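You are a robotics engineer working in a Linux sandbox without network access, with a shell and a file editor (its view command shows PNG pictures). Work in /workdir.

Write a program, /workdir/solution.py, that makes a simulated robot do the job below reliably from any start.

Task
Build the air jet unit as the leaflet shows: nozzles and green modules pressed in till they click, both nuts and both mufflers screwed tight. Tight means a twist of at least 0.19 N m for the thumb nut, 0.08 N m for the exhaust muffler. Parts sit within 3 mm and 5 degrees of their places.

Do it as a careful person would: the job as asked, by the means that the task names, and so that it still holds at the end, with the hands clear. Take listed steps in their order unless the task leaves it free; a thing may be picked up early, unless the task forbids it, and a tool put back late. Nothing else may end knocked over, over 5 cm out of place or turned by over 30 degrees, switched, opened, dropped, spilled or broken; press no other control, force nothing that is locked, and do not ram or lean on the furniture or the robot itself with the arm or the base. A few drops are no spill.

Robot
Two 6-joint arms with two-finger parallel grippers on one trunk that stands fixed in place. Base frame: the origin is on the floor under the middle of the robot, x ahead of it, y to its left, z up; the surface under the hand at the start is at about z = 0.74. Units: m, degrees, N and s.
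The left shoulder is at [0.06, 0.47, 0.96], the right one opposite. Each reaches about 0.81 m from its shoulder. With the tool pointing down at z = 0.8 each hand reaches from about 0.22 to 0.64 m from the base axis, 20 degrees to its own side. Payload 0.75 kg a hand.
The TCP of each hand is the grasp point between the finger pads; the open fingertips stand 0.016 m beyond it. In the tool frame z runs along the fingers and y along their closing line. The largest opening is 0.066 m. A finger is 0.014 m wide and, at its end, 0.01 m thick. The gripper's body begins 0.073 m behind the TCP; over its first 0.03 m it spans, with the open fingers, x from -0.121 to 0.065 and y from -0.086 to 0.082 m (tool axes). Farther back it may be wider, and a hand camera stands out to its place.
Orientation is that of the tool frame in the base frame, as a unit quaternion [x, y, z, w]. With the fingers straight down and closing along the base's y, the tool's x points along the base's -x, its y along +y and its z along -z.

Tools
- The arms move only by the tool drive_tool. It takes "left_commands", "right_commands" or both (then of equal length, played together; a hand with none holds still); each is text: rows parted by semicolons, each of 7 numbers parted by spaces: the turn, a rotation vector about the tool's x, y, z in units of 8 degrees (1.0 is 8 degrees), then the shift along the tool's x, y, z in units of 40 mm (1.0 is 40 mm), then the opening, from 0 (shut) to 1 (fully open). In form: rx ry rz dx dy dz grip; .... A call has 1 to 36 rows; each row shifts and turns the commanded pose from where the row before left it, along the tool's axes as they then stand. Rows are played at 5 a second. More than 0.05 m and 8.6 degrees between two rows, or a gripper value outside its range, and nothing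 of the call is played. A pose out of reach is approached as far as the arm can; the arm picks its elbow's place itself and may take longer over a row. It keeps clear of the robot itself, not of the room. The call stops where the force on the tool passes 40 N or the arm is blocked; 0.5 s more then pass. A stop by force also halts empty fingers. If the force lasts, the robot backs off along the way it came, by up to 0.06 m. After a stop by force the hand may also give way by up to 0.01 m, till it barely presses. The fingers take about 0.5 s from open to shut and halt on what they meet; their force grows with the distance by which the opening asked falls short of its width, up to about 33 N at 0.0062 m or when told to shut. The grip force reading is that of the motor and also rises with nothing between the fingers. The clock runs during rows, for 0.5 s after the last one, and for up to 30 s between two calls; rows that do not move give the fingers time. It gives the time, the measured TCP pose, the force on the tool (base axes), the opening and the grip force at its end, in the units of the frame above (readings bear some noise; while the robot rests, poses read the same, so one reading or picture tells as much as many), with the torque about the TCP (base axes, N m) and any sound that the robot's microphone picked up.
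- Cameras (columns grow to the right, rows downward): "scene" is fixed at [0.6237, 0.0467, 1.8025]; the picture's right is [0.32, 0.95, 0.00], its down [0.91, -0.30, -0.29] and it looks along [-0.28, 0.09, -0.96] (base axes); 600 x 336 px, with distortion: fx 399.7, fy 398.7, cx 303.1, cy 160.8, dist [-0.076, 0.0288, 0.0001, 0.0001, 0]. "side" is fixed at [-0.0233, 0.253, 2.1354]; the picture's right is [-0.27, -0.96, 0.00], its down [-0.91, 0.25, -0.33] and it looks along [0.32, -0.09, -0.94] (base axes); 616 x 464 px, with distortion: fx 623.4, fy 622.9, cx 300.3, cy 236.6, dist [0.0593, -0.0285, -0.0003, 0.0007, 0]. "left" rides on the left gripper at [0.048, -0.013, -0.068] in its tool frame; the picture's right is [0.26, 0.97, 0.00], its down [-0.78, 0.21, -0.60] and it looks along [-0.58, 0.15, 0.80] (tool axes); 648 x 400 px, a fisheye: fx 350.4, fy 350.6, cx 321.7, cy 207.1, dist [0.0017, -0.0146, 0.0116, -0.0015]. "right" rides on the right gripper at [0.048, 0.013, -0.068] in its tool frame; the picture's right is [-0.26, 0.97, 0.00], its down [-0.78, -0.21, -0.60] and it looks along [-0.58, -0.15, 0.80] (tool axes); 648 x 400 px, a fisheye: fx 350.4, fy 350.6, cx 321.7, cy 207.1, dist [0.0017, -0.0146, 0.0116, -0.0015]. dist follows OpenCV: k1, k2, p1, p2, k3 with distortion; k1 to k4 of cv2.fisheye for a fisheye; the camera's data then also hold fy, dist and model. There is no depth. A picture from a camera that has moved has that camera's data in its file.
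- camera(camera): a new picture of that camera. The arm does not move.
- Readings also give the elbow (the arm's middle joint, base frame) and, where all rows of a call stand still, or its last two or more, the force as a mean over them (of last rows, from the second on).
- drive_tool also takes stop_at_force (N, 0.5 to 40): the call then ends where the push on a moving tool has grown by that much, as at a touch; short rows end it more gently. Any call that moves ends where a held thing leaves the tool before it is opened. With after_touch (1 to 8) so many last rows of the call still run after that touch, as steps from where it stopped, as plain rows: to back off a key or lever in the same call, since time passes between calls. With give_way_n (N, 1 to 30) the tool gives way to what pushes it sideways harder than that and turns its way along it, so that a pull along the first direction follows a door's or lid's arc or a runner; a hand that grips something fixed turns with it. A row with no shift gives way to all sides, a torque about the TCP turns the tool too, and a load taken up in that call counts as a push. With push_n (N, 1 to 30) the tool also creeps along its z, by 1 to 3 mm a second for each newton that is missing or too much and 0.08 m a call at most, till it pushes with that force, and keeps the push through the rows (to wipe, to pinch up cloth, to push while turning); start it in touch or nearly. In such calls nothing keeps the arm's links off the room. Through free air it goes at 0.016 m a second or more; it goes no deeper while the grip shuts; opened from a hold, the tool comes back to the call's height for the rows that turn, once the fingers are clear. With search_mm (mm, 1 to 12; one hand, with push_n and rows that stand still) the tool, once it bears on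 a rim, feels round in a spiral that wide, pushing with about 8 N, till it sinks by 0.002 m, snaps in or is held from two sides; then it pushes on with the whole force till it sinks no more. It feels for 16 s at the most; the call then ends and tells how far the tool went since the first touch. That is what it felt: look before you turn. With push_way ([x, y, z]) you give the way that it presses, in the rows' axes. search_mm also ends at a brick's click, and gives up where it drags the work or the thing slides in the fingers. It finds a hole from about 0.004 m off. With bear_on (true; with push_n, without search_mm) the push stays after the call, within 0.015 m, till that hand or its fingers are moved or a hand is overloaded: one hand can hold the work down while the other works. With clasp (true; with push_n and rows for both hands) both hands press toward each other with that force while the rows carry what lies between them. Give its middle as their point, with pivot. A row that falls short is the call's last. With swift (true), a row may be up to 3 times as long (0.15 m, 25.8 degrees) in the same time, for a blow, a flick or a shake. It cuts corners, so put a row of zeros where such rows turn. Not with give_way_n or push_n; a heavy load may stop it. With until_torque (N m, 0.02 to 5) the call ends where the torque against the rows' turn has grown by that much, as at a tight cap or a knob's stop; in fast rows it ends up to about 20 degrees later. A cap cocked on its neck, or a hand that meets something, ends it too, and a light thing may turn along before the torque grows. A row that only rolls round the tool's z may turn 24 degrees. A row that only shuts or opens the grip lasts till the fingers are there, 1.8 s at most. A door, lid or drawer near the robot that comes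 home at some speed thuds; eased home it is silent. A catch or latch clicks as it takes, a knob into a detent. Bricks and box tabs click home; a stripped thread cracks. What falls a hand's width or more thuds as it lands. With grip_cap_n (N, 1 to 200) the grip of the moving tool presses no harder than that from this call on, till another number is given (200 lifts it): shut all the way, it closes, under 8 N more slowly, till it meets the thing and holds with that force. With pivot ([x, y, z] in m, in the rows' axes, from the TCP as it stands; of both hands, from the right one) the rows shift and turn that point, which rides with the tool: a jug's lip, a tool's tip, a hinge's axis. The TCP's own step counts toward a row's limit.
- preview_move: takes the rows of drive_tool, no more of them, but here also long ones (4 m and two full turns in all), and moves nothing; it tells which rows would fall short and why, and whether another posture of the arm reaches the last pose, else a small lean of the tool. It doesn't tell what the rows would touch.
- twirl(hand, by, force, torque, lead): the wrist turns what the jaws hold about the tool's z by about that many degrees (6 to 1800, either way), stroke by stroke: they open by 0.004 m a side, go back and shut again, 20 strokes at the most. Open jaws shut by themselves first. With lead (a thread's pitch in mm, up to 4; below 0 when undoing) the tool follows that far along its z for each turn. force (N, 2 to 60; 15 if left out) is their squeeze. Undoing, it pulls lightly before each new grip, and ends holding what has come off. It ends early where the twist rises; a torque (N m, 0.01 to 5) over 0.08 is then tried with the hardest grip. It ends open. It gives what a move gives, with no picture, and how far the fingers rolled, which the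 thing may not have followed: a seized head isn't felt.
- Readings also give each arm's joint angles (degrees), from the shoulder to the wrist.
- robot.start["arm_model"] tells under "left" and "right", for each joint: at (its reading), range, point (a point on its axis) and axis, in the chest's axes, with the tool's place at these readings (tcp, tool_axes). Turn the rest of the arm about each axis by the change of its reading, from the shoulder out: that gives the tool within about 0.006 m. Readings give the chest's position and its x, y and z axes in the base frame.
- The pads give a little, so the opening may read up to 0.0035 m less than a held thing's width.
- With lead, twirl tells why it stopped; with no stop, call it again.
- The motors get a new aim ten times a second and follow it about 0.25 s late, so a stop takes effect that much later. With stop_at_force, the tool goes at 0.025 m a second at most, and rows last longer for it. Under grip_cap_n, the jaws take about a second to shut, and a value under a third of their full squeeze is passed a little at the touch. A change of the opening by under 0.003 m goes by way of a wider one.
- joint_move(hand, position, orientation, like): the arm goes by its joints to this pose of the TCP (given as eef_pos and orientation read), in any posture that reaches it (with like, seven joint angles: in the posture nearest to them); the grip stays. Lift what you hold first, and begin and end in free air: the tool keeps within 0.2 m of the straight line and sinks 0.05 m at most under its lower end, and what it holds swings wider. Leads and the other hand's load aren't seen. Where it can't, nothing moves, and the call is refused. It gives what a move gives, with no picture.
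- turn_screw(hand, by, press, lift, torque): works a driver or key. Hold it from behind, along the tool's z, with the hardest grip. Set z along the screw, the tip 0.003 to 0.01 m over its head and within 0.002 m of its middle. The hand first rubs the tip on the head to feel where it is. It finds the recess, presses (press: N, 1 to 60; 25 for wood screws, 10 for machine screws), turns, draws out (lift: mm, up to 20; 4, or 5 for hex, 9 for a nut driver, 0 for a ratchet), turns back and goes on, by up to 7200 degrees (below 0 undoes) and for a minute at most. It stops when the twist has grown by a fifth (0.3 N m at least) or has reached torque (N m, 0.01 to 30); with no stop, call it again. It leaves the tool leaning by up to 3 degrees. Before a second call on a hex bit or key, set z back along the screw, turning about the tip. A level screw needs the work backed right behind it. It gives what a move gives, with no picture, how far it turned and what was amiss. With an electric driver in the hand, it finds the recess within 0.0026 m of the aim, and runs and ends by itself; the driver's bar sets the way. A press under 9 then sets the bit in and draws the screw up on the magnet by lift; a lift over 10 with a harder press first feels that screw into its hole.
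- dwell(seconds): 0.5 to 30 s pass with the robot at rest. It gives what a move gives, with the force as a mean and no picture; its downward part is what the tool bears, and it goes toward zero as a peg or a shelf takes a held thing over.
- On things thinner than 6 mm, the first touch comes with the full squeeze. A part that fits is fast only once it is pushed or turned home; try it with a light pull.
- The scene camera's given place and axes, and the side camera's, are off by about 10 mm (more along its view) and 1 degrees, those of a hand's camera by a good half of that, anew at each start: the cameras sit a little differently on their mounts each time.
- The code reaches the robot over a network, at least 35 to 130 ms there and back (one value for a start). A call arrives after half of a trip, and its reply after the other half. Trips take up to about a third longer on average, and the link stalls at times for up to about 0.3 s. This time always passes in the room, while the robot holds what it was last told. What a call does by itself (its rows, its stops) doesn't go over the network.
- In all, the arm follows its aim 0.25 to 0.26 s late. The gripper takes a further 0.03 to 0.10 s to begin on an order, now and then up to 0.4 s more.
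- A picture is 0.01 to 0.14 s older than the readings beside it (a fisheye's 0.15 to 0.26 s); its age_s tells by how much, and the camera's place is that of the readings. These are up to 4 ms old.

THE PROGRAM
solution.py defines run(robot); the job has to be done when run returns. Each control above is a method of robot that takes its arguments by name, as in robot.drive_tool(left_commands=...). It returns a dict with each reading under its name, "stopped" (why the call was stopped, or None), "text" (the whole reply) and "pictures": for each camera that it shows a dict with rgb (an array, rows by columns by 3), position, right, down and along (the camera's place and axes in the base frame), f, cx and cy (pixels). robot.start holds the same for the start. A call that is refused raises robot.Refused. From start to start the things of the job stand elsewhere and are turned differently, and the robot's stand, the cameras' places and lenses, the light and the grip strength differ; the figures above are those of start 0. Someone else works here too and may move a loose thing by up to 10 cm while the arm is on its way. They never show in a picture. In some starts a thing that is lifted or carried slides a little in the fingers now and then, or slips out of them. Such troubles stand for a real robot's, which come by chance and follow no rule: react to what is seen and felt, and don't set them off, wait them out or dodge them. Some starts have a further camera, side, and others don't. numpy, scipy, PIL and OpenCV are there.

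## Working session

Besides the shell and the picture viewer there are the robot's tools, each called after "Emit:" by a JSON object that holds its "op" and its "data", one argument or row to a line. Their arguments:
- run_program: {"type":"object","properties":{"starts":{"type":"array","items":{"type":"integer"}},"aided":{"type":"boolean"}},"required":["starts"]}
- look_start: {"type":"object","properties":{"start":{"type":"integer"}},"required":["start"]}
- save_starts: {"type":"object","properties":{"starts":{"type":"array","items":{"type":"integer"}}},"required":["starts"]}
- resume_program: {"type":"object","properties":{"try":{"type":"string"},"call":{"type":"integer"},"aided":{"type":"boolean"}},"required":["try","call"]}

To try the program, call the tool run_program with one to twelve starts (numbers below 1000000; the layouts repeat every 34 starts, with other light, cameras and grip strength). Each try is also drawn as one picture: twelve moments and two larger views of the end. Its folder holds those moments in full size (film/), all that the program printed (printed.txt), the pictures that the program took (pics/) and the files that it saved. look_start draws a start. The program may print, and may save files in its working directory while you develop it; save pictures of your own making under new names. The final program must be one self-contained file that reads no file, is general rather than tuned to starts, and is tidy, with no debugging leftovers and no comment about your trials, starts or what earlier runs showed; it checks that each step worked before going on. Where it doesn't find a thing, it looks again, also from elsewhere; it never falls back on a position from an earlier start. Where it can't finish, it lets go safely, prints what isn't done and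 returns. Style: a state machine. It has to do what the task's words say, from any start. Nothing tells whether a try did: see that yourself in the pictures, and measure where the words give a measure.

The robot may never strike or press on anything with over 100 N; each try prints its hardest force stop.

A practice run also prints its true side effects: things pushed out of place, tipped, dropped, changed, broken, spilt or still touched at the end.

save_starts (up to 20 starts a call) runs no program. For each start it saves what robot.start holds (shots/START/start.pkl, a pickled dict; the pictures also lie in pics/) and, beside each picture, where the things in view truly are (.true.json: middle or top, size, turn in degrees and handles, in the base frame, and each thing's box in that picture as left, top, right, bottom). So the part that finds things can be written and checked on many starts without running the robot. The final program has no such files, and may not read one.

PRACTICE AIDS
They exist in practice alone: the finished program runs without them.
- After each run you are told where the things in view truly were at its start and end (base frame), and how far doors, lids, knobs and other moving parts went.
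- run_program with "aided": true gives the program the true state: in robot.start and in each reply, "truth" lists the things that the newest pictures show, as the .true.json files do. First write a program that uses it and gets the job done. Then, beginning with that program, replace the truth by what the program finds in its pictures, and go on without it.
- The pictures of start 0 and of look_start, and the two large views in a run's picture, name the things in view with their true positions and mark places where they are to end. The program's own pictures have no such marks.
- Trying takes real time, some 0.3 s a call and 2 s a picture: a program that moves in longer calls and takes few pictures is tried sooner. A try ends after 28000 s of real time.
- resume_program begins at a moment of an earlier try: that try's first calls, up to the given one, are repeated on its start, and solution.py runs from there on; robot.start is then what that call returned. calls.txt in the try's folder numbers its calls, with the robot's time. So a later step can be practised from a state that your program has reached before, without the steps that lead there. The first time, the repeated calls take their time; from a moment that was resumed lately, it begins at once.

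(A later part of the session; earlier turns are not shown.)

```bash
cd /workdir; cat src/j_plan.py src/k_bench.py
```

```text
from i_lost import *


# --------------------------------------------------------------- planning

TILTS = (0, 6, 12, 18, 24, 30, 36, 42)
PICK_PLAY, DROP_PLAY = 14, 6
MARGINS = ((0, np.inf), (2, 8.0), (4, 1.0), (8, 0.3), (14, 0.1))
HOP = 1.0
BAR_SWING = 236 ** 2 / 12

Grasp = namedtuple("Grasp", "at across price")


def grasp_at(kind, hold, tilt):
    """The tool's pose in a part's frame, leaning about the closing line so as to reach farther."""
    x, y, yaw, across, price = hold
    lowest = 8 * math.cos(tilt) + 7 * abs(math.sin(tilt))
    at = spot(x, y, kind.tips + lowest, yaw) @ pose(turn=TOOL_DOWN @ about(1, -tilt)) @ spot(0, 0, -8)
    return Grasp(at, across, price)


def rolled_grasp(kind, hold, tilt, gap):
    """A grasp from the side or from below, with the fingertips a gap (mm) over what the part lies or stands on."""
    x, y, yaw, across, price = hold
    corners = apply(inv(spot(x, y, 0, yaw)), corners_of([Body(kind.solids, np.eye(4))])) / MM
    c, s = abs(math.cos(tilt)), abs(math.sin(tilt))
    depth = min(8, ((corners[:, 0] * np.sign(tilt)).max() - gap - 7 * c) / max(s, 0.01))
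    clear = depth * c + 7 * s + gap
    z = max(kind.solids, key=lambda solid: solid.radius).middle[2] / MM - (7 - depth) * s * math.cos(tilt)
    if c > 0.5:
        z = max(z, clear) if math.cos(tilt) > 0 else min(z, corners[:, 2].max() - clear)
    at = spot(x, y, z, yaw) @ pose(turn=TOOL_DOWN @ about(1, -tilt)) @ spot(0, 0, depth - TIP_Z)
    return Grasp(at, across, price + gap - 1.3)


def rolled_grasps(kind):
    angles = [(side * tilt, 1.3) for tilt in (40, 50, 70, 90, 110, 130, 140, 160, 180) for side in (1, -1)]
    return [rolled_grasp(kind, hold, tilt * DEG, gap) for hold in kind.holds for tilt, gap in angles + [(90, 3.5), (-90, 3.5)]]


def grasps_of(kind):
    return [grasp_at(kind, hold, tilt * DEG) for hold in kind.holds for tilt in TILTS]


def twins_of(kind):
    """The turns after which a part fits as before."""
    return np.array([spot(0, 0, 0, yaw) for yaw in range(0, 360, kind.turns or 15)])


def tilt_of(tool):
    return math.pi - lean_of(tool)


def lattice(x, y, z, step):
    x, y = (np.linspace(*ends, math.ceil((ends[1] - ends[0]) / step) + 1) for ends in (x, y))
    return np.stack(np.meshgrid(x, y, [z]), -1).reshape(-1, 3)


BODY_FACE = np.vstack([lattice((-45, 45), (-86, 86), -70, 18), lattice((-96, -60), (-40, 40), -70, 18),
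                       lattice((55, 68), (-30, 30), -62, 15), lattice((45, 45), (-86, 86), -103, 18),
                       *(lattice((x, x), (-40, 40), z, 18) for x, z in ((-108, -83), (-121, -97), (-121, -120), (68, -90)))]) * MM
BODY_RIM = np.array([(x, side * y, z) for x, y, low in ((-121, 40, -97), (-45, 86, -73), (45, 86, -73), (68, 30, -73))
                     for side in (-1, 1) for z in (low, low - 30)]) * MM
WRIST_RIM = lattice((-45, 45), (-45, 45), -215, 90) * MM


def hand_points(opening):
    """Points on the fingers' skin and on the gripper's underside, for an opening in mm."""
    points = []
    for back in (0, 8, 16, 24, 34, 46, 60):
        half, thick = max(7, 5 + 0.29 * back), max(10, 2 + 0.45 * back)
        ring = lattice((-half, half), (opening / 2, opening / 2 + thick), TIP_Z - back, 14)
        points += [ring, ring * [1, -1, 1]]
    return np.vstack([np.vstack(points) * MM, BODY_FACE])


def spread_out(poses, points):
    """Each of the points in each of the poses."""
    poses = poses.astype(np.float32)
    return (poses[:, :3, :3] @ points.T.astype(np.float32) + poses[:, :3, 3:]).transpose(0, 2, 1)


class Room:
    """What stands in the hands' way: the known things as a map of heights, and the edge of the bare bench."""

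    def __init__(self, bodies, airspace):
        self.airspace = airspace.ravel()
        top = np.full(BENCH_SHAPE, TABLE, np.float32)
        for corners in sorted((apply(at, s.corners) for solids, at in bodies for s in solids), key=lambda c: c[:, 2].max()):
            cv2.fillConvexPoly(top, convex_patch(corners), float(corners[:, 2].max() + MM), shift=4)
        self.tops = [(cv2.dilate(top, disc(margin * MM)).ravel(), price) for margin, price in MARGINS]
        self.ceiling = top.max()

    def crowding(self, poses, points):
        """The price of bringing these points so near the known things, for each pose."""
        spread = spread_out(poses, points)
        which, low = np.nonzero(spread[..., 2] < self.ceiling)
        spread = spread[which, low]
        cells, price = cell_of(spread), np.zeros(len(poses))
        for top, dearness in self.tops:
            price[np.unique(which[top[cells] > spread[:, 2]])] += dearness
        return price

    def standing(self, kind, poses):
        """The price of a part's standing in each of these poses."""
        corners = corners_of([Body(kind.solids, np.eye(4))]) / MM
        low, high = corners.min(0), corners.max(0)
        points = np.vstack([lattice(*zip(low[:2] - 2, high[:2] + 2), z, 8) for z in np.linspace(low[2], high[2], 3)]) * MM
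        return self.crowding(pose(UP * 3.5 * MM) @ poses, points) + 10 * ramp(self.overhang(poses, points), 0, 0.03)

    def overhang(self, poses, points=BODY_RIM):
        """How far the gripper stands out beyond the bare bench; the leaflet behind it leans away."""
        rim = spread_out(poses, points)
        rim[..., 0] -= 0.25 * (rim[..., 2] - TABLE)
        return -self.airspace[cell_of(rim)].min(1)

    def price(self, arm, poses, opening):
        """How awkward each of these tool poses is for an arm; inf where it can't be taken."""
        span = span_of(arm.shoulder, poses)
        price = np.full(len(poses), np.inf)
        near = np.flatnonzero((span < 0.597) & (poses[:, 2, 2] < -math.cos(53 * DEG)) & (np.abs(poses[:, 2, 1]) < 0.42))
        q = inverse(arm.shoulder, poses[near]) - arm.offsets()
        elbow_out = np.sin(q[:, 1]) * np.sin(q[:, 0]) * arm.side * UPPER_ARM[2] * (q[:, 1] < 0)
        q = np.abs(q) / DEG
        able = ((q[:, 2] < 84) & (q[:, 3] < 70) & (q[:, 4] > 14) & (q[:, 4] < 120) & (q[:, 5] < np.minimum(166, 172 - q[:, 3]))
                & (elbow_out < 0.085) & (self.overhang(poses[near], WRIST_RIM) < np.maximum(self.overhang(poses[near]), 0)))
        near, q = near[able], q[able]
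        rim = spread_out(poses[near], BODY_RIM)
        price[near] = (0.5 * ramp(span[near], 0.58, 0.597) ** 2 + 0.1 * (q[:, 5] / 180) ** 2 + 0.3 * ramp(q[:, 4], 30, 14)
                       + self.crowding(poses[near], hand_points(opening))
                       + (np.maximum(self.overhang(poses[near]) + 0.02, 0) / 0.03) ** 2
                       + 3 * ramp(rim[..., 0].min(1), 0.22, 0.17))
        return price


class Route:
    """The cheapest way for a part into its seat: directly, or set down and taken anew on the way.

    A part that has toppled is rolled upright by quarter turns, with the hand leaning to one side and then to the other.
    """

    def __init__(self, arms, room, kind, seat, places, toppled=False):
        self.arms, self.room, self.kind, self.seat = arms, room, kind, seat
        self.grasps, self.twins = grasps_of(kind), twins_of(kind)
        stands = [place @ spot(0, 0, 0, yaw) for place in places for yaw in range(0, kind.turns or 1, 15)]
        if toppled:
            self.grasps += rolled_grasps(kind)
            lying = [spot(0, 0, 0, yaw) @ rest for rest in lying_rests(kind) for yaw in range(0, 360, 30)]
            stands += [place @ rest for place in places[::3] if place[2, 3] < TABLE + MM for rest in lying]
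        stands = np.array(stands).reshape(-1, 4, 4)
        self.stands = stands[room.standing(kind, stands) < 0.35]
        self.direct = {arm: np.array([self.seating(arm, grasp).min() for grasp in self.grasps]) for arm in arms}
        self.onward, self.from_stand = self.direct, None

    def prices(self, arm, places, grasp, play):
        """The price of a grasp on a part at each of these places, for each of its twins."""
        poses = (places[:, None] @ (self.twins @ grasp.at)).reshape(-1, 4, 4)
        price = self.room.price(arm, poses, min(grasp.across + play, FULL_OPENING / MM))
        price += 0.25 * (np.arccos(np.clip(-poses[:, 2, 2], -1, 1)) / (30 * DEG)) ** 2 + (poses[:, 2, 1] / 0.15) ** 2
        return price.reshape(len(places), -1) + grasp.price

    def seating(self, arm, grasp):
        """Seating wants an upright hand, and rather the one that knows the manifold."""
        let_go_at = self.seat @ spot(0, 0, 0 if self.kind.fastening == "click" else min(self.kind.entry, 6))
        return (self.prices(arm, let_go_at[None], grasp, DROP_PLAY)[0] + 2 * grasp.price
                + (tilt_of(grasp.at) / (18 * DEG)) ** 2 + (0.7 if arm is not self.arms[0] else 0))

    def allow_stands(self):
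        """Works out what it costs to go on from each stand, and so with each grasp."""
        at_stand = {arm: np.array([self.prices(arm, self.stands, grasp, PICK_PLAY).min(1) for grasp in self.grasps])
                    for arm in self.arms}
        for _ in range(5):
            self.from_stand = HOP + np.min([(at_stand[arm] + self.onward[arm][:, None]).min(0) for arm in self.arms], axis=0)
            self.onward = {arm: np.minimum(self.direct[arm], (at_stand[arm] + self.from_stand).min(1)) for arm in self.arms}

    def pick(self, place):
        """The best way to take the part from a place: price, arm, grasp, and the twin turn that it is taken by."""
        taking = {arm: np.array([self.prices(arm, place[None], grasp, PICK_PLAY)[0] for grasp in self.grasps])
                  for arm in self.arms}

        def best():
            totals = [(taking[arm] + self.onward[arm][:, None], arm) for arm in self.arms]
            total, arm = min(totals, key=lambda pair: pair[0].min())
            k, twin = np.unravel_index(total.argmin(), total.shape)
            return total.min(), arm, self.grasps[k], self.twins[twin]

        if best()[0] > HOP and self.from_stand is None and len(self.stands):
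            self.allow_stands()
        return best()

    def drop(self, arm, grasp, aside=False):
        """Where to bring the part with the grasp that it is held by: price, place, and whether that is its seat."""
        price = self.seating(arm, grasp) + (np.inf if aside else 0)
        choice = (price.min(), self.seat @ self.twins[price.argmin()], True)
        if choice[0] > HOP and len(self.stands):
            if self.from_stand is None:
                self.allow_stands()
            price = self.prices(arm, self.stands, grasp, DROP_PLAY) + self.from_stand[:, None]
            k, twin = np.unravel_index(price.argmin(), price.shape)
            if price.min() < choice[0]:
                choice = (price.min(), self.stands[k] @ self.twins[twin], False)
        return choice


Rake = namedtuple("Rake", "price arm start end leaves")


def rakes(arm, route, lies):
    """Ways of drawing a far bar nearer by one end, with shut fingers set behind it; it swings about its far part."""
    bar = Room([Body(BAR.solids, lies)], route.room.airspace)
    at = flat(*apply(lies, middle_of(BAR))[:2], TABLE, math.atan2(lies[1, 0], lies[0, 0]))
    (near, side), out = np.sign(apply(inv(at), arm.shoulder)[:2]), at[:3, 3] - arm.shoulder
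    hands = [flat(yaw=math.atan2(out[1], out[0]) + turn * DEG) @ pose(turn=TOOL_DOWN @ about(1, -tilt * DEG)) @ spot(-7, 0, -TIP_Z)
             for tilt in TILTS[2:] for turn in (-30, -15, 0, 15, 30)]
    for x in (near * 60, near * 90):
        pivot = -BAR_SWING / x
        starts = np.array([pose(apply(at, (x * MM, -side * behind * MM, 2.5 * MM))) @ hand for hand in hands for behind in (26, 34, 42)])
        for pull in (30, 50, 70, 90):
            swung = [at @ spot(pivot, 0, 0, share * side * math.atan(pull / (x - pivot)) / DEG) @ spot(-pivot, 0, 0) for share in (0.5, 1)]
            ends = np.array([pose(apply(at, (x * MM, side * (pull - 16) * MM, 2.5 * MM))) @ hand for hand in hands for _ in range(3)])
            price = bar.crowding(starts, hand_points(0)) + sum(route.room.price(arm, poses, 0) for poses in (starts, (starts + ends) / 2, ends))
            price = price + route.room.standing(BAR, np.array(swung)).sum()
            if price.min() < np.inf:
                k = price.argmin()
                yield Rake(HOP + price[k] + route.pick(swung[-1])[0], arm, starts[k], ends[k], swung[-1])


Strokes = namedtuple("Strokes", "arm grasp first last")


def arcs(arm, room, seat, grasp):
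    """The stretches of clockwise turn about a seat, in degrees, through which an arm can keep a grasp."""
    turns = np.arange(0, 720, 5)
    poses = np.array([seat @ spot(0, 0, 0, -turn) @ grasp.at for turn in turns])
    able = np.r_[False, room.price(arm, poses, grasp.across + 10) < 6, False]
    ends = np.flatnonzero(np.diff(able)).reshape(-1, 2)
    return [(turns[first], turns[last - 1]) for first, last in ends]


def plan_strokes(arms, room, kind, seat):
    """The way of working a threaded part with the longest strokes; an upright hand need only roll."""
    plans = [((last - first) * (0.9 if arm is not arms[0] else 1) / (1 + (tilt > 0) + tilt / 20), Strokes(arm, grasp, first, last))
             for tilt, grasp in zip(TILTS, grasps_of(kind)) for arm in arms for first, last in arcs(arm, room, seat, grasp)
             if last - first >= 30]
    if not plans:
        raise Setback("no hand can turn the " + kind.name)
    return max(plans, key=lambda plan: plan[0])[1]
from j_plan import *


# ------------------------------------------------- moving about and looking

TRANSIT = TABLE + 0.125
SWEEP = [np.array([x, y, TABLE]) for x in (0.36, 0.6) for y in (-0.25, 0.0, 0.25, 0.5)]
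# Views that tell an arm's errors: the tool's height (m), roll and pitch (degrees), and the opening (mm).
CALIBRATION = ((0.19, 0, 0, 66), (0.14, 60, 0, 46), (0.14, -60, 0, 26), (0.16, 0, -20, 10), (0.13, 120, 0, 66))


def raised(T, by):
    return shifted(T, UP * by * MM)


class Bench:
    """The things on the table, and the ways of moving among them and of finding them."""

    def __init__(self, robot):
        self.robot, self.belief = robot, Belief()
        self.arms = [Arm(robot, self.belief, name) for name in SIDES]
        for arm in self.arms:
            arm.relax()
        self.parked, self.things, self.avoided = set(), [], []
        self.known = np.zeros((0, 3))
        self.overview, self.overview_fresh, self.overview_error = None, False, np.eye(4)
        self.table = np.ones(BENCH_SHAPE, np.uint8)
        self.airspace = np.ones(BENCH_SHAPE)

    def bodies(self, but=None):
        """All that is known to stand on the table, but for one thing or one part."""
        return [body for thing in self.things if thing is not but for body in thing.bodies(but=but)]

    def room(self, but=None):
        return Room(self.bodies(but) + self.avoided, self.airspace)

    def nearest_arm(self, point):
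        return min(self.arms, key=lambda arm: norm((point - arm.shoulder)[:2]))

    def way(self, arm, target):
        """Poses that lead over everything on the table to a target, and keep the hand from what stands around it."""
        start, room = arm.tool(), Room([], self.airspace)
        if norm((target - start)[:2, 3]) < 0.012 and norm(spin_vector(inv(start) @ target)) < 6 * DEG:
            return [target]
        high = [within_reach(arm.shoulder, shifted(T, UP * max(TRANSIT - T[2, 3], 0))) for T in (start, target)]
        points = np.vstack([BODY_RIM, corners_of([Body(arm.load.kind.solids, arm.load.at)])]) if arm.load else BODY_RIM
        out = room.overhang(np.array([glide(arm.shoulder, *high, k / 12) for k in range(13)]), points)
        detour = []
        if out.max() > max(out[0], out[-1], -0.015) + 0.005:
            inward = [np.array([0.36, 0.2 * arm.side, T[2, 3]]) - T[:3, 3] for T in high]
            detour = [shifted(T, unit(way) * min(norm(way), 0.14)) for T, way in zip(high, inward)]
            log("   detour", out)  # DEV
        return [high[0], high[0], *detour, high[1], high[1], target]

    def park(self, arm):
        """Folds an arm away over the robot's own stand."""
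        if arm not in self.parked:
            facing = about(2, -88 * DEG * arm.side)
            arm.move(*self.way(arm, pose(arm.shoulder + facing @ [0.25, 0, -0.04], facing @ TOOL_DOWN)))
            self.parked.add(arm)

    def travel(self, arm, target, roughly=False):
        """Brings a hand to rest at a pose, or roughly as near as it reaches; the other arm makes room first."""
        for other in self.arms:
            if other is not arm:
                self.park(other)
        self.parked.discard(arm)
        if not arm.go(*self.way(arm, target), rest=1):
            if arm.stopped or not roughly:
                raise Setback("the %s hand was stopped on its way" % arm.name)
            arm.drive([STILL] * 2)

    def view(self, arm, point, height, roll=0, pitch=0):
        """Takes a picture of a point, from as near above it as the hand can safely get."""
        out = point - arm.shoulder
        turn = about(2, math.atan2(out[1], out[0]) + roll * DEG) @ TOOL_DOWN @ about(1, pitch * DEG)
        ideal = pose(point * [1, 1, 0] + turn[:, 0] * [0.035, 0.035, 0] + UP * (TABLE + height), turn)
        shifts = lattice((-0.3, 0.3), (-0.3, 0.3), 0, 0.02)
        poses = np.array([shifted(ideal, shift) for shift in shifts])
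        price = Room([], self.airspace).price(arm, poses, 66) + (np.linalg.norm(shifts, axis=1) / 0.06) ** 2
        self.travel(arm, poses[price.argmin()], roughly=True)
        return arm.shoot()

    def look_down(self):
        """Takes the overhead picture, with both arms out of its way."""
        for arm in self.arms:
            self.park(arm)
        self.arms[0].drive([STILL])
        self.overview, self.overview_fresh = Picture(self.robot.camera(camera="scene")["pictures"]["scene"]), True
        self.chart()

    def overview_camera(self):
        return self.overview_error @ self.overview.given

    def register_overview(self):
        """Corrects the overhead camera's pose by the things that the hands have placed."""
        pivot = pose(corners_of(self.bodies()).mean(0))
        fit = match(self.overview, self.overview.given, self.bodies(), (), pivot, spread_of((18, 18, 12), (0.5, 0.5, 1)))
        log("   overview", fit.score, fit.count, fit.step[:3] / MM, fit.step[3:] / DEG)  # DEV
        if good(fit, 0.4):
            self.overview_error = inv(pivot @ nudge(fit.step) @ inv(pivot))
        self.known = corners_of(self.bodies())
        self.chart()

    def chart(self):
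        self.table = bare_table(TopView(self.overview, self.overview_camera(), TABLE), self.known)
        self.airspace = airspace_over(self.table)

    def stands(self):
        """Places on the bare table where a part might be set down."""
        inner = cv2.erode(self.table, disc(0.016))[::10, ::10] > 0
        return [pose(point) for point in bench_points(TABLE)[::10, ::10][inner] if point[0] < 0.62]

    def taken(self, at):
        """Whether a known thing stands at that place."""
        point = at[:3, 3] + UP * 7 * MM
        return any(solid.distance(apply(inv(T), point[None]))[0] < 4 * MM for solids, T in self.bodies() for solid in solids)

    def on_table(self, at):
        outline = convex_patch(bench_points(TABLE)[self.table > 0])
        return cv2.pointPolygonTest(outline, ((at[:2, 3] - BENCH_LOW)[::-1] / CELL * 16).tolist(), True) * CELL / 16 > -0.03

    def confirm(self, thing, guess):
        """Looks closely at where a thing may be; if it is there or near, it is known from then on."""
        arm = self.nearest_arm(guess[:3, 3])
        if not arm.load:
            arm.set_opening(66)
        picture = self.view(arm, guess[:3, 3], 0.15 if thing.single else 0.2)
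        near = [at for at in sightings(picture, arm.camera(), arm.shades(), thing, 0.35) if norm((at - guess)[:3, 3]) < 0.16]
        fits = []
        for at in [at for at in [guess, *near] if not self.taken(at)][:5]:
            thing.put(at, 8, 6)
            fits.append((at, fit_thing(arm, picture, thing, self.bodies())[2]))
        for at, _ in sorted((pair for pair in fits if good(pair[1])), key=lambda pair: -merit(pair[1])):
            thing.put(at, 8, 6)
            if observe(arm, picture, thing, self.bodies()) and not self.taken(thing.at()):
                self.things.append(thing)
                self.known = np.vstack([self.known, corners_of(thing.bodies())])
                self.chart()
                log("found", thing.kind.name, thing.at()[:2, 3] / MM, yaw_of(thing.at()) / DEG)  # DEV
                return True
        return False

    def views(self):
        """Pictures to search in, each with its camera and what shades it: from overhead, then from the hands."""
        if self.overview_fresh:
            yield self.overview, self.overview_camera(), ()
        self.look_down()
        yield self.overview, self.overview_camera(), ()
        for point in SWEEP:
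            arm = self.nearest_arm(point)
            yield self.view(arm, point, 0.22), arm.camera(), arm.shades()

    def find(self, thing, last=None):
        """Searches for a thing, first around where it last was, till a hand's camera has seen it closely."""
        if thing in self.things:
            self.things.remove(thing)
        if last is not None and self.confirm(thing, last):
            return True
        for view in self.views():
            guesses = [at for at in sightings(*view, thing) if self.on_table(at) and not self.taken(at)]
            if any(self.confirm(thing, guess) for guess in guesses[:3]):
                return True
        return False

    def grounds(self):
        return [Body(thing.solids, thing.at()) for thing in self.things]

    def adopt(self, kind, at):
        """Enters a part at that pose: with the thing that it rests on, or as a thing of its own."""
        middle = apply(at, middle_of(kind))
        for thing, ground in zip(self.things, self.grounds()):
            if ground_under(middle, [ground]) > TABLE + MM:
                thing.parts.append(Part(kind, inv(thing.at()) @ at))
                return thing
        thing = Thing(self.belief, kind)
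        thing.put(at, 1.5, 2)
        thing.parts[0].at = inv(thing.at()) @ at
        self.things.append(thing)
        return thing

    def forget(self, thing, part):
        thing.parts.remove(part)
        if thing.single:
            self.things.remove(thing)

    def leads(self, kind, view, near):
        """Unexplained patches of a part's paint in a view, the nearest to a point first."""
        picture, camera, shades = view
        known = [Body([solid for solid in solids if solid.paint != "grey"], at) for solids, at in self.bodies()]
        points = [point for point in blobs(picture, camera, [*shades, *known], kind) if self.on_table(pose(point))]
        return sorted(points, key=lambda point: norm((point - near)[:2]))[:6]

    def fallen_at(self, kind, views, points, guesses=()):
        """The pose in which two views show a part in line with one of some points, or None."""
        ways = [at for point in points for at in ways_to_lie(kind, views[0][1][:3, 3], point, self.grounds())]
        return fit_fallen(kind, [*guesses, *ways], [(picture, camera, [*shades, *self.bodies()]) for picture, camera, shades in views])

    def examine(self, kind, point, guesses=()):
        """Looks from two sides for a fallen part about a point: whether it is there, and the views."""
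        arm, views = self.nearest_arm(point), []
        arm.set_opening(66)
        for roll in (0, 70):
            picture = self.view(arm, point, 0.15, roll)
            for thing in self.things:
                if not thing.single and norm((thing.at()[:3, 3] - point)[:2]) < 0.16:
                    thing.loosen(1.5, 1)
                    observe(arm, picture, thing, self.bodies(but=thing))
            views.append((picture, arm.camera(), arm.shades()))
        points = [lead for lead in self.leads(kind, views[0], point) if norm((lead - point)[:2]) < 0.07]
        at = self.fallen_at(kind, views, points[:3], guesses)
        if at is not None:
            at = laid_down(kind, at, self.grounds())
            self.adopt(kind, at)
            log("found fallen", kind.name, at[:3, 3] / MM, lean_of(at) / DEG)  # DEV
        return at is not None, views

    def find_fallen(self, kind, last, origin):
        """Searches for a part that may lie anyhow: where it was last, at the place it came from, then all over."""
        tried = [last[:3, 3] * [1, 1, 0] + UP * TABLE]
        found, views = self.examine(kind, tried[0], [origin])
        for view in () if found else itertools.chain(views, self.views()):
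            for point in self.leads(kind, view, tried[0]):
                new = all(norm((point - other)[:2]) > 0.02 for other in tried)
                if new and (not view[0].fisheye or self.fallen_at(kind, [view, view], [point]) is not None):
                    tried.append(point)
                    if self.examine(kind, point)[0]:
                        return True
        return found

    def calibrate(self):
        """Works out each arm's joint errors and its camera's place, from pictures of the known things."""
        shots = []
        for arm in self.arms:
            near, far = sorted(self.things, key=lambda thing: norm((thing.at()[:3, 3] - arm.shoulder)[:2]))
            for thing, (height, roll, pitch, opening) in [*((near, view) for view in CALIBRATION), (far, CALIBRATION[0])]:
                arm.set_opening(opening)
                shots.append((arm, thing, self.view(arm, thing.at()[:3, 3], height, roll, pitch), arm.joints, arm.width))
            arm.mount, score = find_mount(nominal_mount(arm.side), [(shot[2], shot[4]) for shot in shots if shot[0] is arm])
            log("mount", arm.name, score, step_of(inv(nominal_mount(arm.side)) @ arm.mount) / np.repeat([MM, DEG], 3))  # DEV
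        now = [(arm, arm.joints, arm.width) for arm in self.arms]
        for _ in range(2):
            for arm in self.arms:
                self.belief.doubt(arm.errors, JOINT_ERROR)
            for thing in self.things:
                thing.put(thing.at(), 20, 3)
            missed = 0
            for arm, thing, picture, arm.joints, arm.width in shots:
                self.belief.fade(arm.wander, WANDER, 0)
                missed += not observe(arm, picture, thing, self.bodies(but=thing))
            log("offsets", *[arm.offsets() / DEG for arm in self.arms], *[t.at()[:2, 3] / MM for t in self.things])  # DEV
        for arm, arm.joints, arm.width in now:
            self.belief.fade(arm.wander, WANDER, 0)
        return missed <= 1

    def look(self, arm, thing):
        """A picture from where the hand is, to learn from a thing in it; None if that is no longer there."""
        picture = arm.shoot()
        for shift, turn, least in ((0.3, 0.1, 0.5), (6, 3, 0.55)):
            thing.loosen(shift, turn * (3 if thing.single else 1))
            if observe(arm, picture, thing, self.bodies(but=thing), least):
                return picture
        return None
```

Emit:
{"op": "run_program", "data": {
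  "starts": [12,18,21,32,16,17,20,23]
}}

```text
start 12: the program ran to its end; ended at 1010 s after 695 calls; force stops 0; side effects: none; picture: runs/020_start12/film.png
truly, at the start (base frame, m): valve manifold middle [0.414, 0.16, 0.773], turned -90.0 degrees; solenoid valve middle [0.569, 0.12, 0.756], turned 177.0 degrees; solenoid valve middle [0.365, 0.385, 0.756], turned -86.0 degrees; solenoid valve middle [0.61, 0.311, 0.756], turned -1.0 degrees; solenoid valve middle [0.467, 0.386, 0.756], turned 16.0 degrees; clamp bar middle [0.617, 0.048, 0.745], turned 88.0 degrees; driver module middle [0.318, -0.036, 0.764], turned -82.0 degrees; air nozzle middle [0.372, -0.028, 0.763], turned -172.0 degrees; driver module middle [0.324, -0.082, 0.764], turned -82.0 degrees; air nozzle middle [0.379, -0.074, 0.763], turned -172.0 degrees; driver module middle [0.331, -0.127, 0.764], turned -82.0 degrees; air nozzle middle [0.386, -0.119, 0.763], turned -172.0 degrees; driver module middle [0.338, -0.173, 0.764], turned -82.0 degrees; air nozzle middle [0.392, -0.165, 0.763], turned -172.0 degrees; thumb nut middle [0.62, 0.208, 0.748], turned 56.0 degrees; exhaust muffler middle [0.425, -0.044, 0.765], turned -172.0 degrees
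truly, at the end (base frame, m): valve manifold middle [0.414, 0.16, 0.773], turned -90.0 degrees; solenoid valve middle [0.418, 0.097, 0.777], turned -91.0 degrees; solenoid valve middle [0.418, 0.222, 0.777], turned -90.0 degrees; solenoid valve middle [0.418, 0.138, 0.777], turned -88.0 degrees; solenoid valve middle [0.418, 0.181, 0.777], turned -90.0 degrees; clamp bar middle [0.43, 0.159, 0.79], turned 90.0 degrees; driver module middle [0.318, -0.036, 0.764], turned -82.0 degrees; air nozzle middle [0.372, -0.028, 0.763], turned -172.0 degrees; driver module middle [0.324, -0.082, 0.764], turned -82.0 degrees; air nozzle middle [0.379, -0.074, 0.763], turned -172.0 degrees; driver module middle [0.331, -0.127, 0.764], turned -82.0 degrees; air nozzle middle [0.386, -0.119, 0.763], turned -172.0 degrees; driver module middle [0.338, -0.173, 0.764], turned -82.0 degrees; air nozzle middle [0.392, -0.165, 0.763], turned -172.0 degrees; thumb nut middle [0.62, 0.208, 0.748], turned 56.0 degrees; exhaust muffler middle [0.425, -0.044, 0.765], turned -172.0 degrees
TRIAL (0, 0, 0) 17 9/15 | 4/9 -3/3
TRIAL (1.8, 0, 0) 17 10/12 | -2/-0
SETBACK call 367 sink_bar the bar did not go onto its studs
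TRIAL (0, 0.9, 0.45) 81 21/22 19/22 14/22 10/17 22/21 12/12 | 10/9 -2/-0
TRIAL (-1.8, 0.5, 0) 49 10/22 10/22 10/22 9/13 | 9/10 8/10 -3/-0
SETBACK call 560 sink_bar the bar did not go onto its studs
TRIAL (0.5, -1, 0.45) 105 21/4 21/1 21/1 22/2 22/0 22/1 23/1 24/2 21/21 21/21 13/14 | 9/10 -2/-0
TRIAL (0, 1.6, 0) 22 12/11 | 10/10 -2/-1
TRIAL (1.5, 1, -0.3) 13 11/11 | -3/-0

start 18: the program ran to its end; ended at 1213 s after 776 calls; force stops 0; side effects: none; picture: runs/020_start18/film.png
truly, at the start (base frame, m): valve manifold middle [0.408, 0.15, 0.773], turned -89.0 degrees; solenoid valve middle [0.542, 0.329, 0.756], turned -23.0 degrees; solenoid valve middle [0.497, 0.473, 0.756], turned -124.0 degrees; solenoid valve middle [0.545, 0.11, 0.756], turned 85.0 degrees; solenoid valve middle [0.647, 0.296, 0.756], turned 141.0 degrees; clamp bar middle [0.634, 0.134, 0.745], turned 73.0 degrees; driver module middle [0.407, -0.027, 0.764], turned -91.0 degrees; air nozzle middle [0.462, -0.028, 0.763], turned 179.0 degrees; driver module middle [0.406, -0.073, 0.764], turned -91.0 degrees; air nozzle middle [0.461, -0.074, 0.763], turned 179.0 degrees; driver module middle [0.406, -0.119, 0.764], turned -91.0 degrees; air nozzle middle [0.461, -0.12, 0.763], turned 179.0 degrees; driver module middle [0.405, -0.165, 0.764], turned -91.0 degrees; air nozzle middle [0.46, -0.166, 0.763], turned 179.0 degrees; thumb nut middle [0.573, -0.024, 0.748], turned -1.0 degrees; exhaust muffler middle [0.511, -0.051, 0.765], turned 179.0 degrees
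truly, at the end (base frame, m): valve manifold middle [0.408, 0.149, 0.773], turned -89.0 degrees; solenoid valve middle [0.412, 0.17, 0.777], turned -89.0 degrees; solenoid valve middle [0.412, 0.212, 0.777], turned -88.0 degrees; solenoid valve middle [0.412, 0.128, 0.777], turned -88.0 degrees; solenoid valve middle [0.413, 0.087, 0.777], turned -90.0 degrees; clamp bar middle [0.425, 0.149, 0.79], turned 91.0 degrees; driver module middle [0.407, -0.027, 0.764], turned -91.0 degrees; air nozzle middle [0.462, -0.028, 0.763], turned 179.0 degrees; driver module middle [0.406, -0.073, 0.764], turned -91.0 degrees; air nozzle middle [0.461, -0.074, 0.763], turned 179.0 degrees; driver module middle [0.406, -0.119, 0.764], turned -91.0 degrees; air nozzle middle [0.461, -0.12, 0.763], turned 179.0 degrees; driver module middle [0.405, -0.165, 0.764], turned -91.0 degrees; air nozzle middle [0.46, -0.166, 0.763], turned 179.0 degrees; thumb nut middle [0.573, -0.024, 0.748], turned -1.0 degrees; exhaust muffler middle [0.511, -0.051, 0.765], turned 179.0 degrees
SETBACK call 279 review the bar is not down in its seat
TRIAL (0, 0, 0) 48 21/22 12/14 | 1/12 12/3 -1/13 1/3 9/-2 | 9/-2 -0/-0
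SETBACK call 370 sink_bar the bar did not go onto its studs
TRIAL (1.8, 0, 0) 85 21/22 21/23 21/23 21/23 21/23 21/23 21/23 21/23 12/12 | 10/10 -2/1
TRIAL (0, 0.9, 0.45) 14 11/13 | -1/0
SETBACK call 533 sink_bar the bar did not go onto its studs
TRIAL (-1.8, 0.5, 0) 89 21/22 22/22 22/22 21/11 21/4 22/2 23/2 23/3 11/12 | -3/1
TRIAL (0.5, -1, 0.45) 16 11/12 | 3/1
TRIAL (0, 1.6, 0) 30 22/21 22/22 21/22 13/13 | -1/1
SETBACK call 730 sink_bar the bar did not go onto its studs
TRIAL (1.5, 1, -0.3) 99 22/21 21/22 21/23 20/5 22/3 22/4 21/4 23/5 12/12 | 10/9 -5/2

start 21: the program ran to its end; ended at 1108 s after 681 calls; force stops 0; side effects: none; picture: runs/020_start21/film.png
truly, at the start (base frame, m): valve manifold middle [0.398, 0.196, 0.773], turned -95.0 degrees; solenoid valve middle [0.398, 0.409, 0.756], turned -62.0 degrees; solenoid valve middle [0.502, 0.535, 0.756], turned -132.0 degrees; solenoid valve middle [0.596, 0.297, 0.756], turned 114.0 degrees; solenoid valve middle [0.599, 0.42, 0.756], turned -36.0 degrees; clamp bar middle [0.569, 0.122, 0.745], turned -113.0 degrees; driver module middle [0.346, 0.007, 0.764], turned -94.0 degrees; air nozzle middle [0.401, 0.003, 0.763], turned 176.0 degrees; driver module middle [0.343, -0.039, 0.764], turned -94.0 degrees; air nozzle middle [0.398, -0.043, 0.763], turned 176.0 degrees; driver module middle [0.34, -0.085, 0.764], turned -94.0 degrees; air nozzle middle [0.395, -0.089, 0.763], turned 176.0 degrees; driver module middle [0.336, -0.131, 0.764], turned -94.0 degrees; air nozzle middle [0.391, -0.135, 0.763], turned 176.0 degrees; thumb nut middle [0.44, -0.222, 0.748], turned -18.0 degrees; exhaust muffler middle [0.449, -0.024, 0.765], turned 176.0 degrees
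truly, at the end (base frame, m): valve manifold middle [0.397, 0.196, 0.773], turned -95.0 degrees; solenoid valve middle [0.407, 0.258, 0.777], turned -95.0 degrees; solenoid valve middle [0.403, 0.217, 0.777], turned -96.0 degrees; solenoid valve middle [0.396, 0.133, 0.777], turned -95.0 degrees; solenoid valve middle [0.399, 0.174, 0.777], turned -93.0 degrees; clamp bar middle [0.413, 0.194, 0.79], turned 85.0 degrees; driver module middle [0.346, 0.007, 0.764], turned -94.0 degrees; air nozzle middle [0.401, 0.003, 0.763], turned 176.0 degrees; driver module middle [0.343, -0.039, 0.764], turned -94.0 degrees; air nozzle middle [0.398, -0.043, 0.763], turned 176.0 degrees; driver module middle [0.34, -0.085, 0.764], turned -94.0 degrees; air nozzle middle [0.395, -0.089, 0.763], turned 176.0 degrees; driver module middle [0.336, -0.131, 0.764], turned -94.0 degrees; air nozzle middle [0.391, -0.135, 0.763], turned 176.0 degrees; thumb nut middle [0.44, -0.222, 0.748], turned -18.0 degrees; exhaust muffler middle [0.449, -0.024, 0.765], turned 176.0 degrees
SETBACK call 166 lift the valve has left the fingers
TRIAL (0, 0, 0) 22 12/12 | -4/9 -2/-2
TRIAL (1.8, 0, 0) 46 -5/36 -1/9 | -5/9 -0/8 -4/7 -3/7 -4/7 -2/7
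TRIAL (0, 0.9, 0.45) 15 11/12 | -3/-1
TRIAL (-1.8, 0.5, 0) 24 22/22 12/15 | -4/8 1/0
SETBACK call 529 sink_bar the bar did not go onto its studs
SETBACK call 531 recover the bar has left the fingers
TRIAL (0.5, -1, 0.45) 105 21/3 22/2 22/0 24/2 22/-1 27/-0 24/-1 26/-1 19/27 21/9 11/16 | -4/-0
TRIAL (0, 1.6, 0) 21 14/13 | 10/10 0/-0
TRIAL (1.5, 1, -0.3) 20 11/11 | 10/10 0/-0

start 32: the program ran to its end; ended at 1252 s after 775 calls; force stops 0; side effects: none; picture: runs/020_start32/film.png
truly, at the start (base frame, m): valve manifold middle [0.457, 0.185, 0.773], turned -99.0 degrees; solenoid valve middle [0.617, 0.303, 0.756], turned -55.0 degrees; solenoid valve middle [0.552, 0.491, 0.756], turned 98.0 degrees; solenoid valve middle [0.536, 0.379, 0.756], turned -75.0 degrees; solenoid valve middle [0.385, 0.456, 0.756], turned 45.0 degrees; clamp bar middle [0.628, 0.1, 0.745], turned -91.0 degrees; driver module middle [0.388, -0.014, 0.764], turned -96.0 degrees; air nozzle middle [0.443, -0.02, 0.763], turned 174.0 degrees; driver module middle [0.383, -0.06, 0.764], turned -96.0 degrees; air nozzle middle [0.438, -0.066, 0.763], turned 174.0 degrees; driver module middle [0.378, -0.105, 0.764], turned -96.0 degrees; air nozzle middle [0.433, -0.111, 0.763], turned 174.0 degrees; driver module middle [0.373, -0.151, 0.764], turned -96.0 degrees; air nozzle middle [0.428, -0.157, 0.763], turned 174.0 degrees; thumb nut middle [0.613, -0.076, 0.748], turned 48.0 degrees; exhaust muffler middle [0.49, -0.048, 0.765], turned 174.0 degrees
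truly, at the end (base frame, m): valve manifold middle [0.457, 0.185, 0.773], turned -99.0 degrees; solenoid valve middle [0.452, 0.122, 0.777], turned -99.0 degrees; solenoid valve middle [0.458, 0.163, 0.777], turned -98.0 degrees; solenoid valve middle [0.464, 0.205, 0.777], turned -99.0 degrees; solenoid valve middle [0.471, 0.246, 0.777], turned -99.0 degrees; clamp bar middle [0.473, 0.183, 0.79], turned -99.0 degrees; driver module middle [0.388, -0.014, 0.764], turned -96.0 degrees; air nozzle middle [0.443, -0.02, 0.763], turned 174.0 degrees; driver module middle [0.383, -0.06, 0.764], turned -96.0 degrees; air nozzle middle [0.438, -0.066, 0.763], turned 174.0 degrees; driver module middle [0.378, -0.105, 0.764], turned -96.0 degrees; air nozzle middle [0.433, -0.111, 0.763], turned 174.0 degrees; driver module middle [0.373, -0.151, 0.764], turned -96.0 degrees; air nozzle middle [0.428, -0.157, 0.763], turned 174.0 degrees; thumb nut middle [0.613, -0.076, 0.748], turned 48.0 degrees; exhaust muffler middle [0.49, -0.048, 0.765], turned 174.0 degrees
SETBACK call 139 approach the valve is not where it was
SETBACK call 209 rake the bar is not where it was
TRIAL (0, 0, 0) 27 21/20 21/20 21/21 12/12 | 8/9 -3/-1
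SETBACK call 352 sink_bar the bar did not go onto its studs
SETBACK call 406 sink_bar the bar did not go onto its studs
TRIAL (1.8, 0, 0) 117 22/22 22/22 22/22 22/22 22/22 22/22 22/22 22/12 21/21 22/21 20/9 20/9 17/7 21/21 12/10 | -2/-1
TRIAL (0, 0.9, 0.45) 23 21/22 10/13 | 10/10 -3/-1
TRIAL (-1.8, 0.5, 0) 28 22/22 22/22 22/22 15/10 | -3/-0
TRIAL (0.5, -1, 0.45) 29 22/10 16/10 | 6/10 -2/-1
SETBACK call 649 sink_bar the bar did not go onto its studs
TRIAL (0, 1.6, 0) 110 21/21 22/22 22/22 22/2 22/0 23/1 24/2 24/2 22/21 21/21 13/12 | 8/9 -2/-1
TRIAL (1.5, 1, -0.3) 42 22/22 22/22 22/22 22/22 22/22 8/10 | 6/10 -3/-1

start 16: the program ran to its end; ended at 984 s after 624 calls; force stops 0; side effects: none; picture: runs/020_start16/film.png
truly, at the start (base frame, m): valve manifold middle [0.346, 0.166, 0.773], turned -74.0 degrees; solenoid valve middle [0.528, 0.427, 0.756], turned 22.0 degrees; solenoid valve middle [0.439, 0.365, 0.756], turned 44.0 degrees; solenoid valve middle [0.513, 0.02, 0.756], turned -47.0 degrees; solenoid valve middle [0.332, 0.426, 0.756], turned -105.0 degrees; clamp bar middle [0.461, 0.529, 0.745], turned 175.0 degrees; driver module middle [0.282, -0.11, 0.764], turned -60.0 degrees; air nozzle middle [0.33, -0.083, 0.763], turned -150.0 degrees; driver module middle [0.305, -0.15, 0.764], turned -60.0 degrees; air nozzle middle [0.353, -0.123, 0.763], turned -150.0 degrees; driver module middle [0.328, -0.19, 0.764], turned -60.0 degrees; air nozzle middle [0.375, -0.163, 0.763], turned -150.0 degrees; driver module middle [0.35, -0.23, 0.764], turned -60.0 degrees; air nozzle middle [0.398, -0.203, 0.763], turned -150.0 degrees; thumb nut middle [0.519, 0.252, 0.748], turned 115.0 degrees; exhaust muffler middle [0.384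, -0.078, 0.765], turned -150.0 degrees
truly, at the end (base frame, m): valve manifold middle [0.346, 0.166, 0.773], turned -74.0 degrees; solenoid valve middle [0.356, 0.146, 0.777], turned -73.0 degrees; solenoid valve middle [0.344, 0.187, 0.777], turned -76.0 degrees; solenoid valve middle [0.368, 0.106, 0.777], turned -75.0 degrees; solenoid valve middle [0.333, 0.227, 0.777], turned -74.0 degrees; clamp bar middle [0.362, 0.17, 0.794], turned -74.0 degrees; driver module middle [0.282, -0.11, 0.764], turned -60.0 degrees; air nozzle middle [0.33, -0.083, 0.763], turned -150.0 degrees; driver module middle [0.305, -0.15, 0.764], turned -60.0 degrees; air nozzle middle [0.353, -0.123, 0.763], turned -150.0 degrees; driver module middle [0.328, -0.19, 0.764], turned -60.0 degrees; air nozzle middle [0.375, -0.163, 0.763], turned -150.0 degrees; driver module middle [0.35, -0.23, 0.764], turned -60.0 degrees; air nozzle middle [0.398, -0.203, 0.763], turned -150.0 degrees; thumb nut middle [0.519, 0.252, 0.748], turned 115.0 degrees; exhaust muffler middle [0.384, -0.078, 0.765], turned -150.0 degrees
TRIAL (0, 0, 0) 17 12/13 | -1/-0
TRIAL (1.8, 0, 0) 18 13/12 | 10/10 -1/-1
TRIAL (0, 0.9, 0.45) 17 11/12 | 9/10 -2/-0
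SETBACK call 389 review the bar is not down in its seat
TRIAL (-1.8, 0.5, 0) 84 21/22 12/12 | 10/10 10/10 10/10 9/10 10/10 10/10 9/10 | 9/10 9/4 10/4 9/5 9/4 8/6
SETBACK call 490 sink_bar the bar did not go onto its studs
TRIAL (0.5, -1, 0.45) 76 22/9 19/5 21/5 21/9 17/9 11/11 | 10/9 -0/-1
TRIAL (0, 1.6, 0) 17 13/10 | -1/-1
TRIAL (1.5, 1, -0.3) 25 12/11 | -3/9 -2/9 1/3

start 17: the program ran to its end; ended at 717 s after 465 calls; force stops 0; side effects: none; picture: runs/020_start17/film.png
truly, at the start (base frame, m): valve manifold middle [0.34, 0.162, 0.773], turned 100.0 degrees; solenoid valve middle [0.369, 0.467, 0.756], turned 140.0 degrees; solenoid valve middle [0.458, 0.477, 0.756], turned 36.0 degrees; solenoid valve middle [0.295, 0.401, 0.756], turned -9.0 degrees; solenoid valve middle [0.481, 0.258, 0.756], turned -5.0 degrees; clamp bar middle [0.549, 0.27, 0.745], turned -90.0 degrees; driver module middle [0.273, -0.07, 0.764], turned -66.0 degrees; air nozzle middle [0.323, -0.047, 0.763], turned -156.0 degrees; driver module middle [0.292, -0.112, 0.764], turned -66.0 degrees; air nozzle middle [0.342, -0.089, 0.763], turned -156.0 degrees; driver module middle [0.31, -0.154, 0.764], turned -66.0 degrees; air nozzle middle [0.361, -0.132, 0.763], turned -156.0 degrees; driver module middle [0.329, -0.196, 0.764], turned -66.0 degrees; air nozzle middle [0.379, -0.174, 0.763], turned -156.0 degrees; thumb nut middle [0.475, 0.138, 0.748], turned 37.0 degrees; exhaust muffler middle [0.378, -0.048, 0.765], turned -156.0 degrees
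truly, at the end (base frame, m): valve manifold middle [0.34, 0.162, 0.773], turned 100.0 degrees; solenoid valve middle [0.34, 0.141, 0.777], turned 100.0 degrees; solenoid valve middle [0.332, 0.183, 0.777], turned 101.0 degrees; solenoid valve middle [0.347, 0.099, 0.777], turned 100.0 degrees; solenoid valve middle [0.325, 0.224, 0.777], turned 100.0 degrees; clamp bar middle [0.324, 0.159, 0.79], turned -80.0 degrees; driver module middle [0.273, -0.07, 0.764], turned -66.0 degrees; air nozzle middle [0.323, -0.047, 0.763], turned -156.0 degrees; driver module middle [0.292, -0.112, 0.764], turned -66.0 degrees; air nozzle middle [0.342, -0.089, 0.763], turned -156.0 degrees; driver module middle [0.31, -0.154, 0.764], turned -66.0 degrees; air nozzle middle [0.361, -0.132, 0.763], turned -156.0 degrees; driver module middle [0.329, -0.196, 0.764], turned -66.0 degrees; air nozzle middle [0.379, -0.174, 0.763], turned -156.0 degrees; thumb nut middle [0.475, 0.138, 0.748], turned 37.0 degrees; exhaust muffler middle [0.378, -0.048, 0.765], turned -156.0 degrees
TRIAL (0, 0, 0) 18 13/12 | 10/-2 -0/-0
TRIAL (1.8, 0, 0) 24 22/22 12/11 | 10/10 0/-1
TRIAL (0, 0.9, 0.45) 17 10/13 | 10/10 0/-1
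TRIAL (-1.8, 0.5, 0) 21 12/11 | 10/10 0/-1
TRIAL (0.5, -1, 0.45) 21 12/11 | 10/10 0/-0
TRIAL (0, 1.6, 0) 23 22/22 12/12 | 10/9 -0/-0
TRIAL (1.5, 1, -0.3) 18 12/12 | 10/-2 0/-0

start 20: the program ran to its end; ended at 1119 s after 635 calls; force stops 0; side effects: none; picture: runs/020_start20/film.png
truly, at the start (base frame, m): valve manifold middle [0.345, 0.143, 0.773], turned 86.0 degrees; solenoid valve middle [0.413, 0.533, 0.756], turned 21.0 degrees; solenoid valve middle [0.308, 0.363, 0.756], turned 150.0 degrees; solenoid valve middle [0.389, 0.35, 0.756], turned -40.0 degrees; solenoid valve middle [0.465, 0.464, 0.756], turned -1.0 degrees; clamp bar middle [0.523, 0.249, 0.745], turned -78.0 degrees; driver module middle [0.34, -0.044, 0.764], turned -93.0 degrees; air nozzle middle [0.395, -0.046, 0.763], turned 177.0 degrees; driver module middle [0.338, -0.09, 0.764], turned -93.0 degrees; air nozzle middle [0.393, -0.092, 0.763], turned 177.0 degrees; driver module middle [0.335, -0.135, 0.764], turned -93.0 degrees; air nozzle middle [0.39, -0.138, 0.763], turned 177.0 degrees; driver module middle [0.333, -0.181, 0.764], turned -93.0 degrees; air nozzle middle [0.388, -0.184, 0.763], turned 177.0 degrees; thumb nut middle [0.596, 0.236, 0.748], turned 69.0 degrees; exhaust muffler middle [0.444, -0.072, 0.765], turned 177.0 degrees
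truly, at the end (base frame, m): valve manifold middle [0.346, 0.142, 0.773], turned 86.0 degrees; solenoid valve middle [0.343, 0.163, 0.777], turned 87.0 degrees; solenoid valve middle [0.338, 0.08, 0.777], turned 86.0 degrees; solenoid valve middle [0.341, 0.121, 0.777], turned 84.0 degrees; solenoid valve middle [0.346, 0.205, 0.777], turned 86.0 degrees; clamp bar middle [0.33, 0.143, 0.79], turned -94.0 degrees; driver module middle [0.34, -0.044, 0.764], turned -93.0 degrees; air nozzle middle [0.395, -0.046, 0.763], turned 177.0 degrees; driver module middle [0.338, -0.09, 0.764], turned -93.0 degrees; air nozzle middle [0.393, -0.092, 0.763], turned 177.0 degrees; driver module middle [0.335, -0.135, 0.764], turned -93.0 degrees; air nozzle middle [0.39, -0.138, 0.763], turned 177.0 degrees; driver module middle [0.333, -0.181, 0.764], turned -93.0 degrees; air nozzle middle [0.388, -0.184, 0.763], turned 177.0 degrees; thumb nut middle [0.596, 0.236, 0.748], turned 69.0 degrees; exhaust muffler middle [0.444, -0.072, 0.765], turned 177.0 degrees
TRIAL (0, 0, 0) 26 24/18 24/19 24/19 16/11 | -0/1
TRIAL (1.8, 0, 0) 32 21/23 20/24 20/24 13/13 | 8/11 -0/0
SETBACK call 316 sink_bar the bar did not go onto its studs
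SETBACK call 382 sink_bar the bar did not go onto its studs
TRIAL (0, 0.9, 0.45) 126 14/17 23/20 22/20 20/23 22/20 22/20 23/20 20/23 21/22 24/19 24/19 24/20 13/11 | -1/1
TRIAL (-1.8, 0.5, 0) 17 14/8 | 12/5 -1/1
TRIAL (0.5, -1, 0.45) 31 15/11 | 12/7 8/11 7/11 -2/0
TRIAL (0, 1.6, 0) 37 20/23 20/23 19/23 20/23 20/23 19/23 13/12 | 1/1
TRIAL (1.5, 1, -0.3) 28 20/22 12/13 | 8/11 -1/1

start 23: the program ran to its end; ended at 706 s after 461 calls; force stops 0; side effects: none; picture: runs/020_start23/film.png
truly, at the start (base frame, m): valve manifold middle [0.378, 0.141, 0.773], turned -86.0 degrees; solenoid valve middle [0.313, 0.482, 0.756], turned -134.0 degrees; solenoid valve middle [0.516, 0.445, 0.756], turned 21.0 degrees; solenoid valve middle [0.533, 0.316, 0.756], turned 33.0 degrees; solenoid valve middle [0.444, 0.401, 0.756], turned 24.0 degrees; clamp bar middle [0.616, 0.029, 0.745], turned -71.0 degrees; driver module middle [0.384, -0.086, 0.764], turned -92.0 degrees; air nozzle middle [0.439, -0.088, 0.763], turned 178.0 degrees; driver module middle [0.382, -0.132, 0.764], turned -92.0 degrees; air nozzle middle [0.437, -0.134, 0.763], turned 178.0 degrees; driver module middle [0.381, -0.178, 0.764], turned -92.0 degrees; air nozzle middle [0.436, -0.18, 0.763], turned 178.0 degrees; driver module middle [0.379, -0.224, 0.764], turned -92.0 degrees; air nozzle middle [0.434, -0.226, 0.763], turned 178.0 degrees; thumb nut middle [0.635, 0.317, 0.748], turned 63.0 degrees; exhaust muffler middle [0.488, -0.113, 0.765], turned 178.0 degrees
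truly, at the end (base frame, m): valve manifold middle [0.378, 0.141, 0.773], turned -86.0 degrees; solenoid valve middle [0.378, 0.204, 0.777], turned -86.0 degrees; solenoid valve middle [0.383, 0.12, 0.777], turned -84.0 degrees; solenoid valve middle [0.387, 0.078, 0.777], turned -85.0 degrees; solenoid valve middle [0.381, 0.162, 0.777], turned -86.0 degrees; clamp bar middle [0.394, 0.142, 0.79], turned -86.0 degrees; driver module middle [0.384, -0.086, 0.764], turned -92.0 degrees; air nozzle middle [0.439, -0.088, 0.763], turned 178.0 degrees; driver module middle [0.382, -0.132, 0.764], turned -92.0 degrees; air nozzle middle [0.437, -0.134, 0.763], turned 178.0 degrees; driver module middle [0.381, -0.178, 0.764], turned -92.0 degrees; air nozzle middle [0.436, -0.18, 0.763], turned 178.0 degrees; driver module middle [0.379, -0.224, 0.764], turned -92.0 degrees; air nozzle middle [0.434, -0.226, 0.763], turned 178.0 degrees; thumb nut middle [0.635, 0.317, 0.748], turned 63.0 degrees; exhaust muffler middle [0.488, -0.113, 0.765], turned 178.0 degrees
TRIAL (0, 0, 0) 13 12/13 | -1/-0
TRIAL (1.8, 0, 0) 20 11/12 | 10/10 -2/0
TRIAL (0, 0.9, 0.45) 24 21/22 12/10 | 9/10 -2/0
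TRIAL (-1.8, 0.5, 0) 13 11/10 | -1/0
TRIAL (0.5, -1, 0.45) 22 21/21 13/13 | -2/-0
TRIAL (0, 1.6, 0) 17 10/14 | -3/-0
TRIAL (1.5, 1, -0.3) 23 18/7 19/7 11/10 | -2/-0
```

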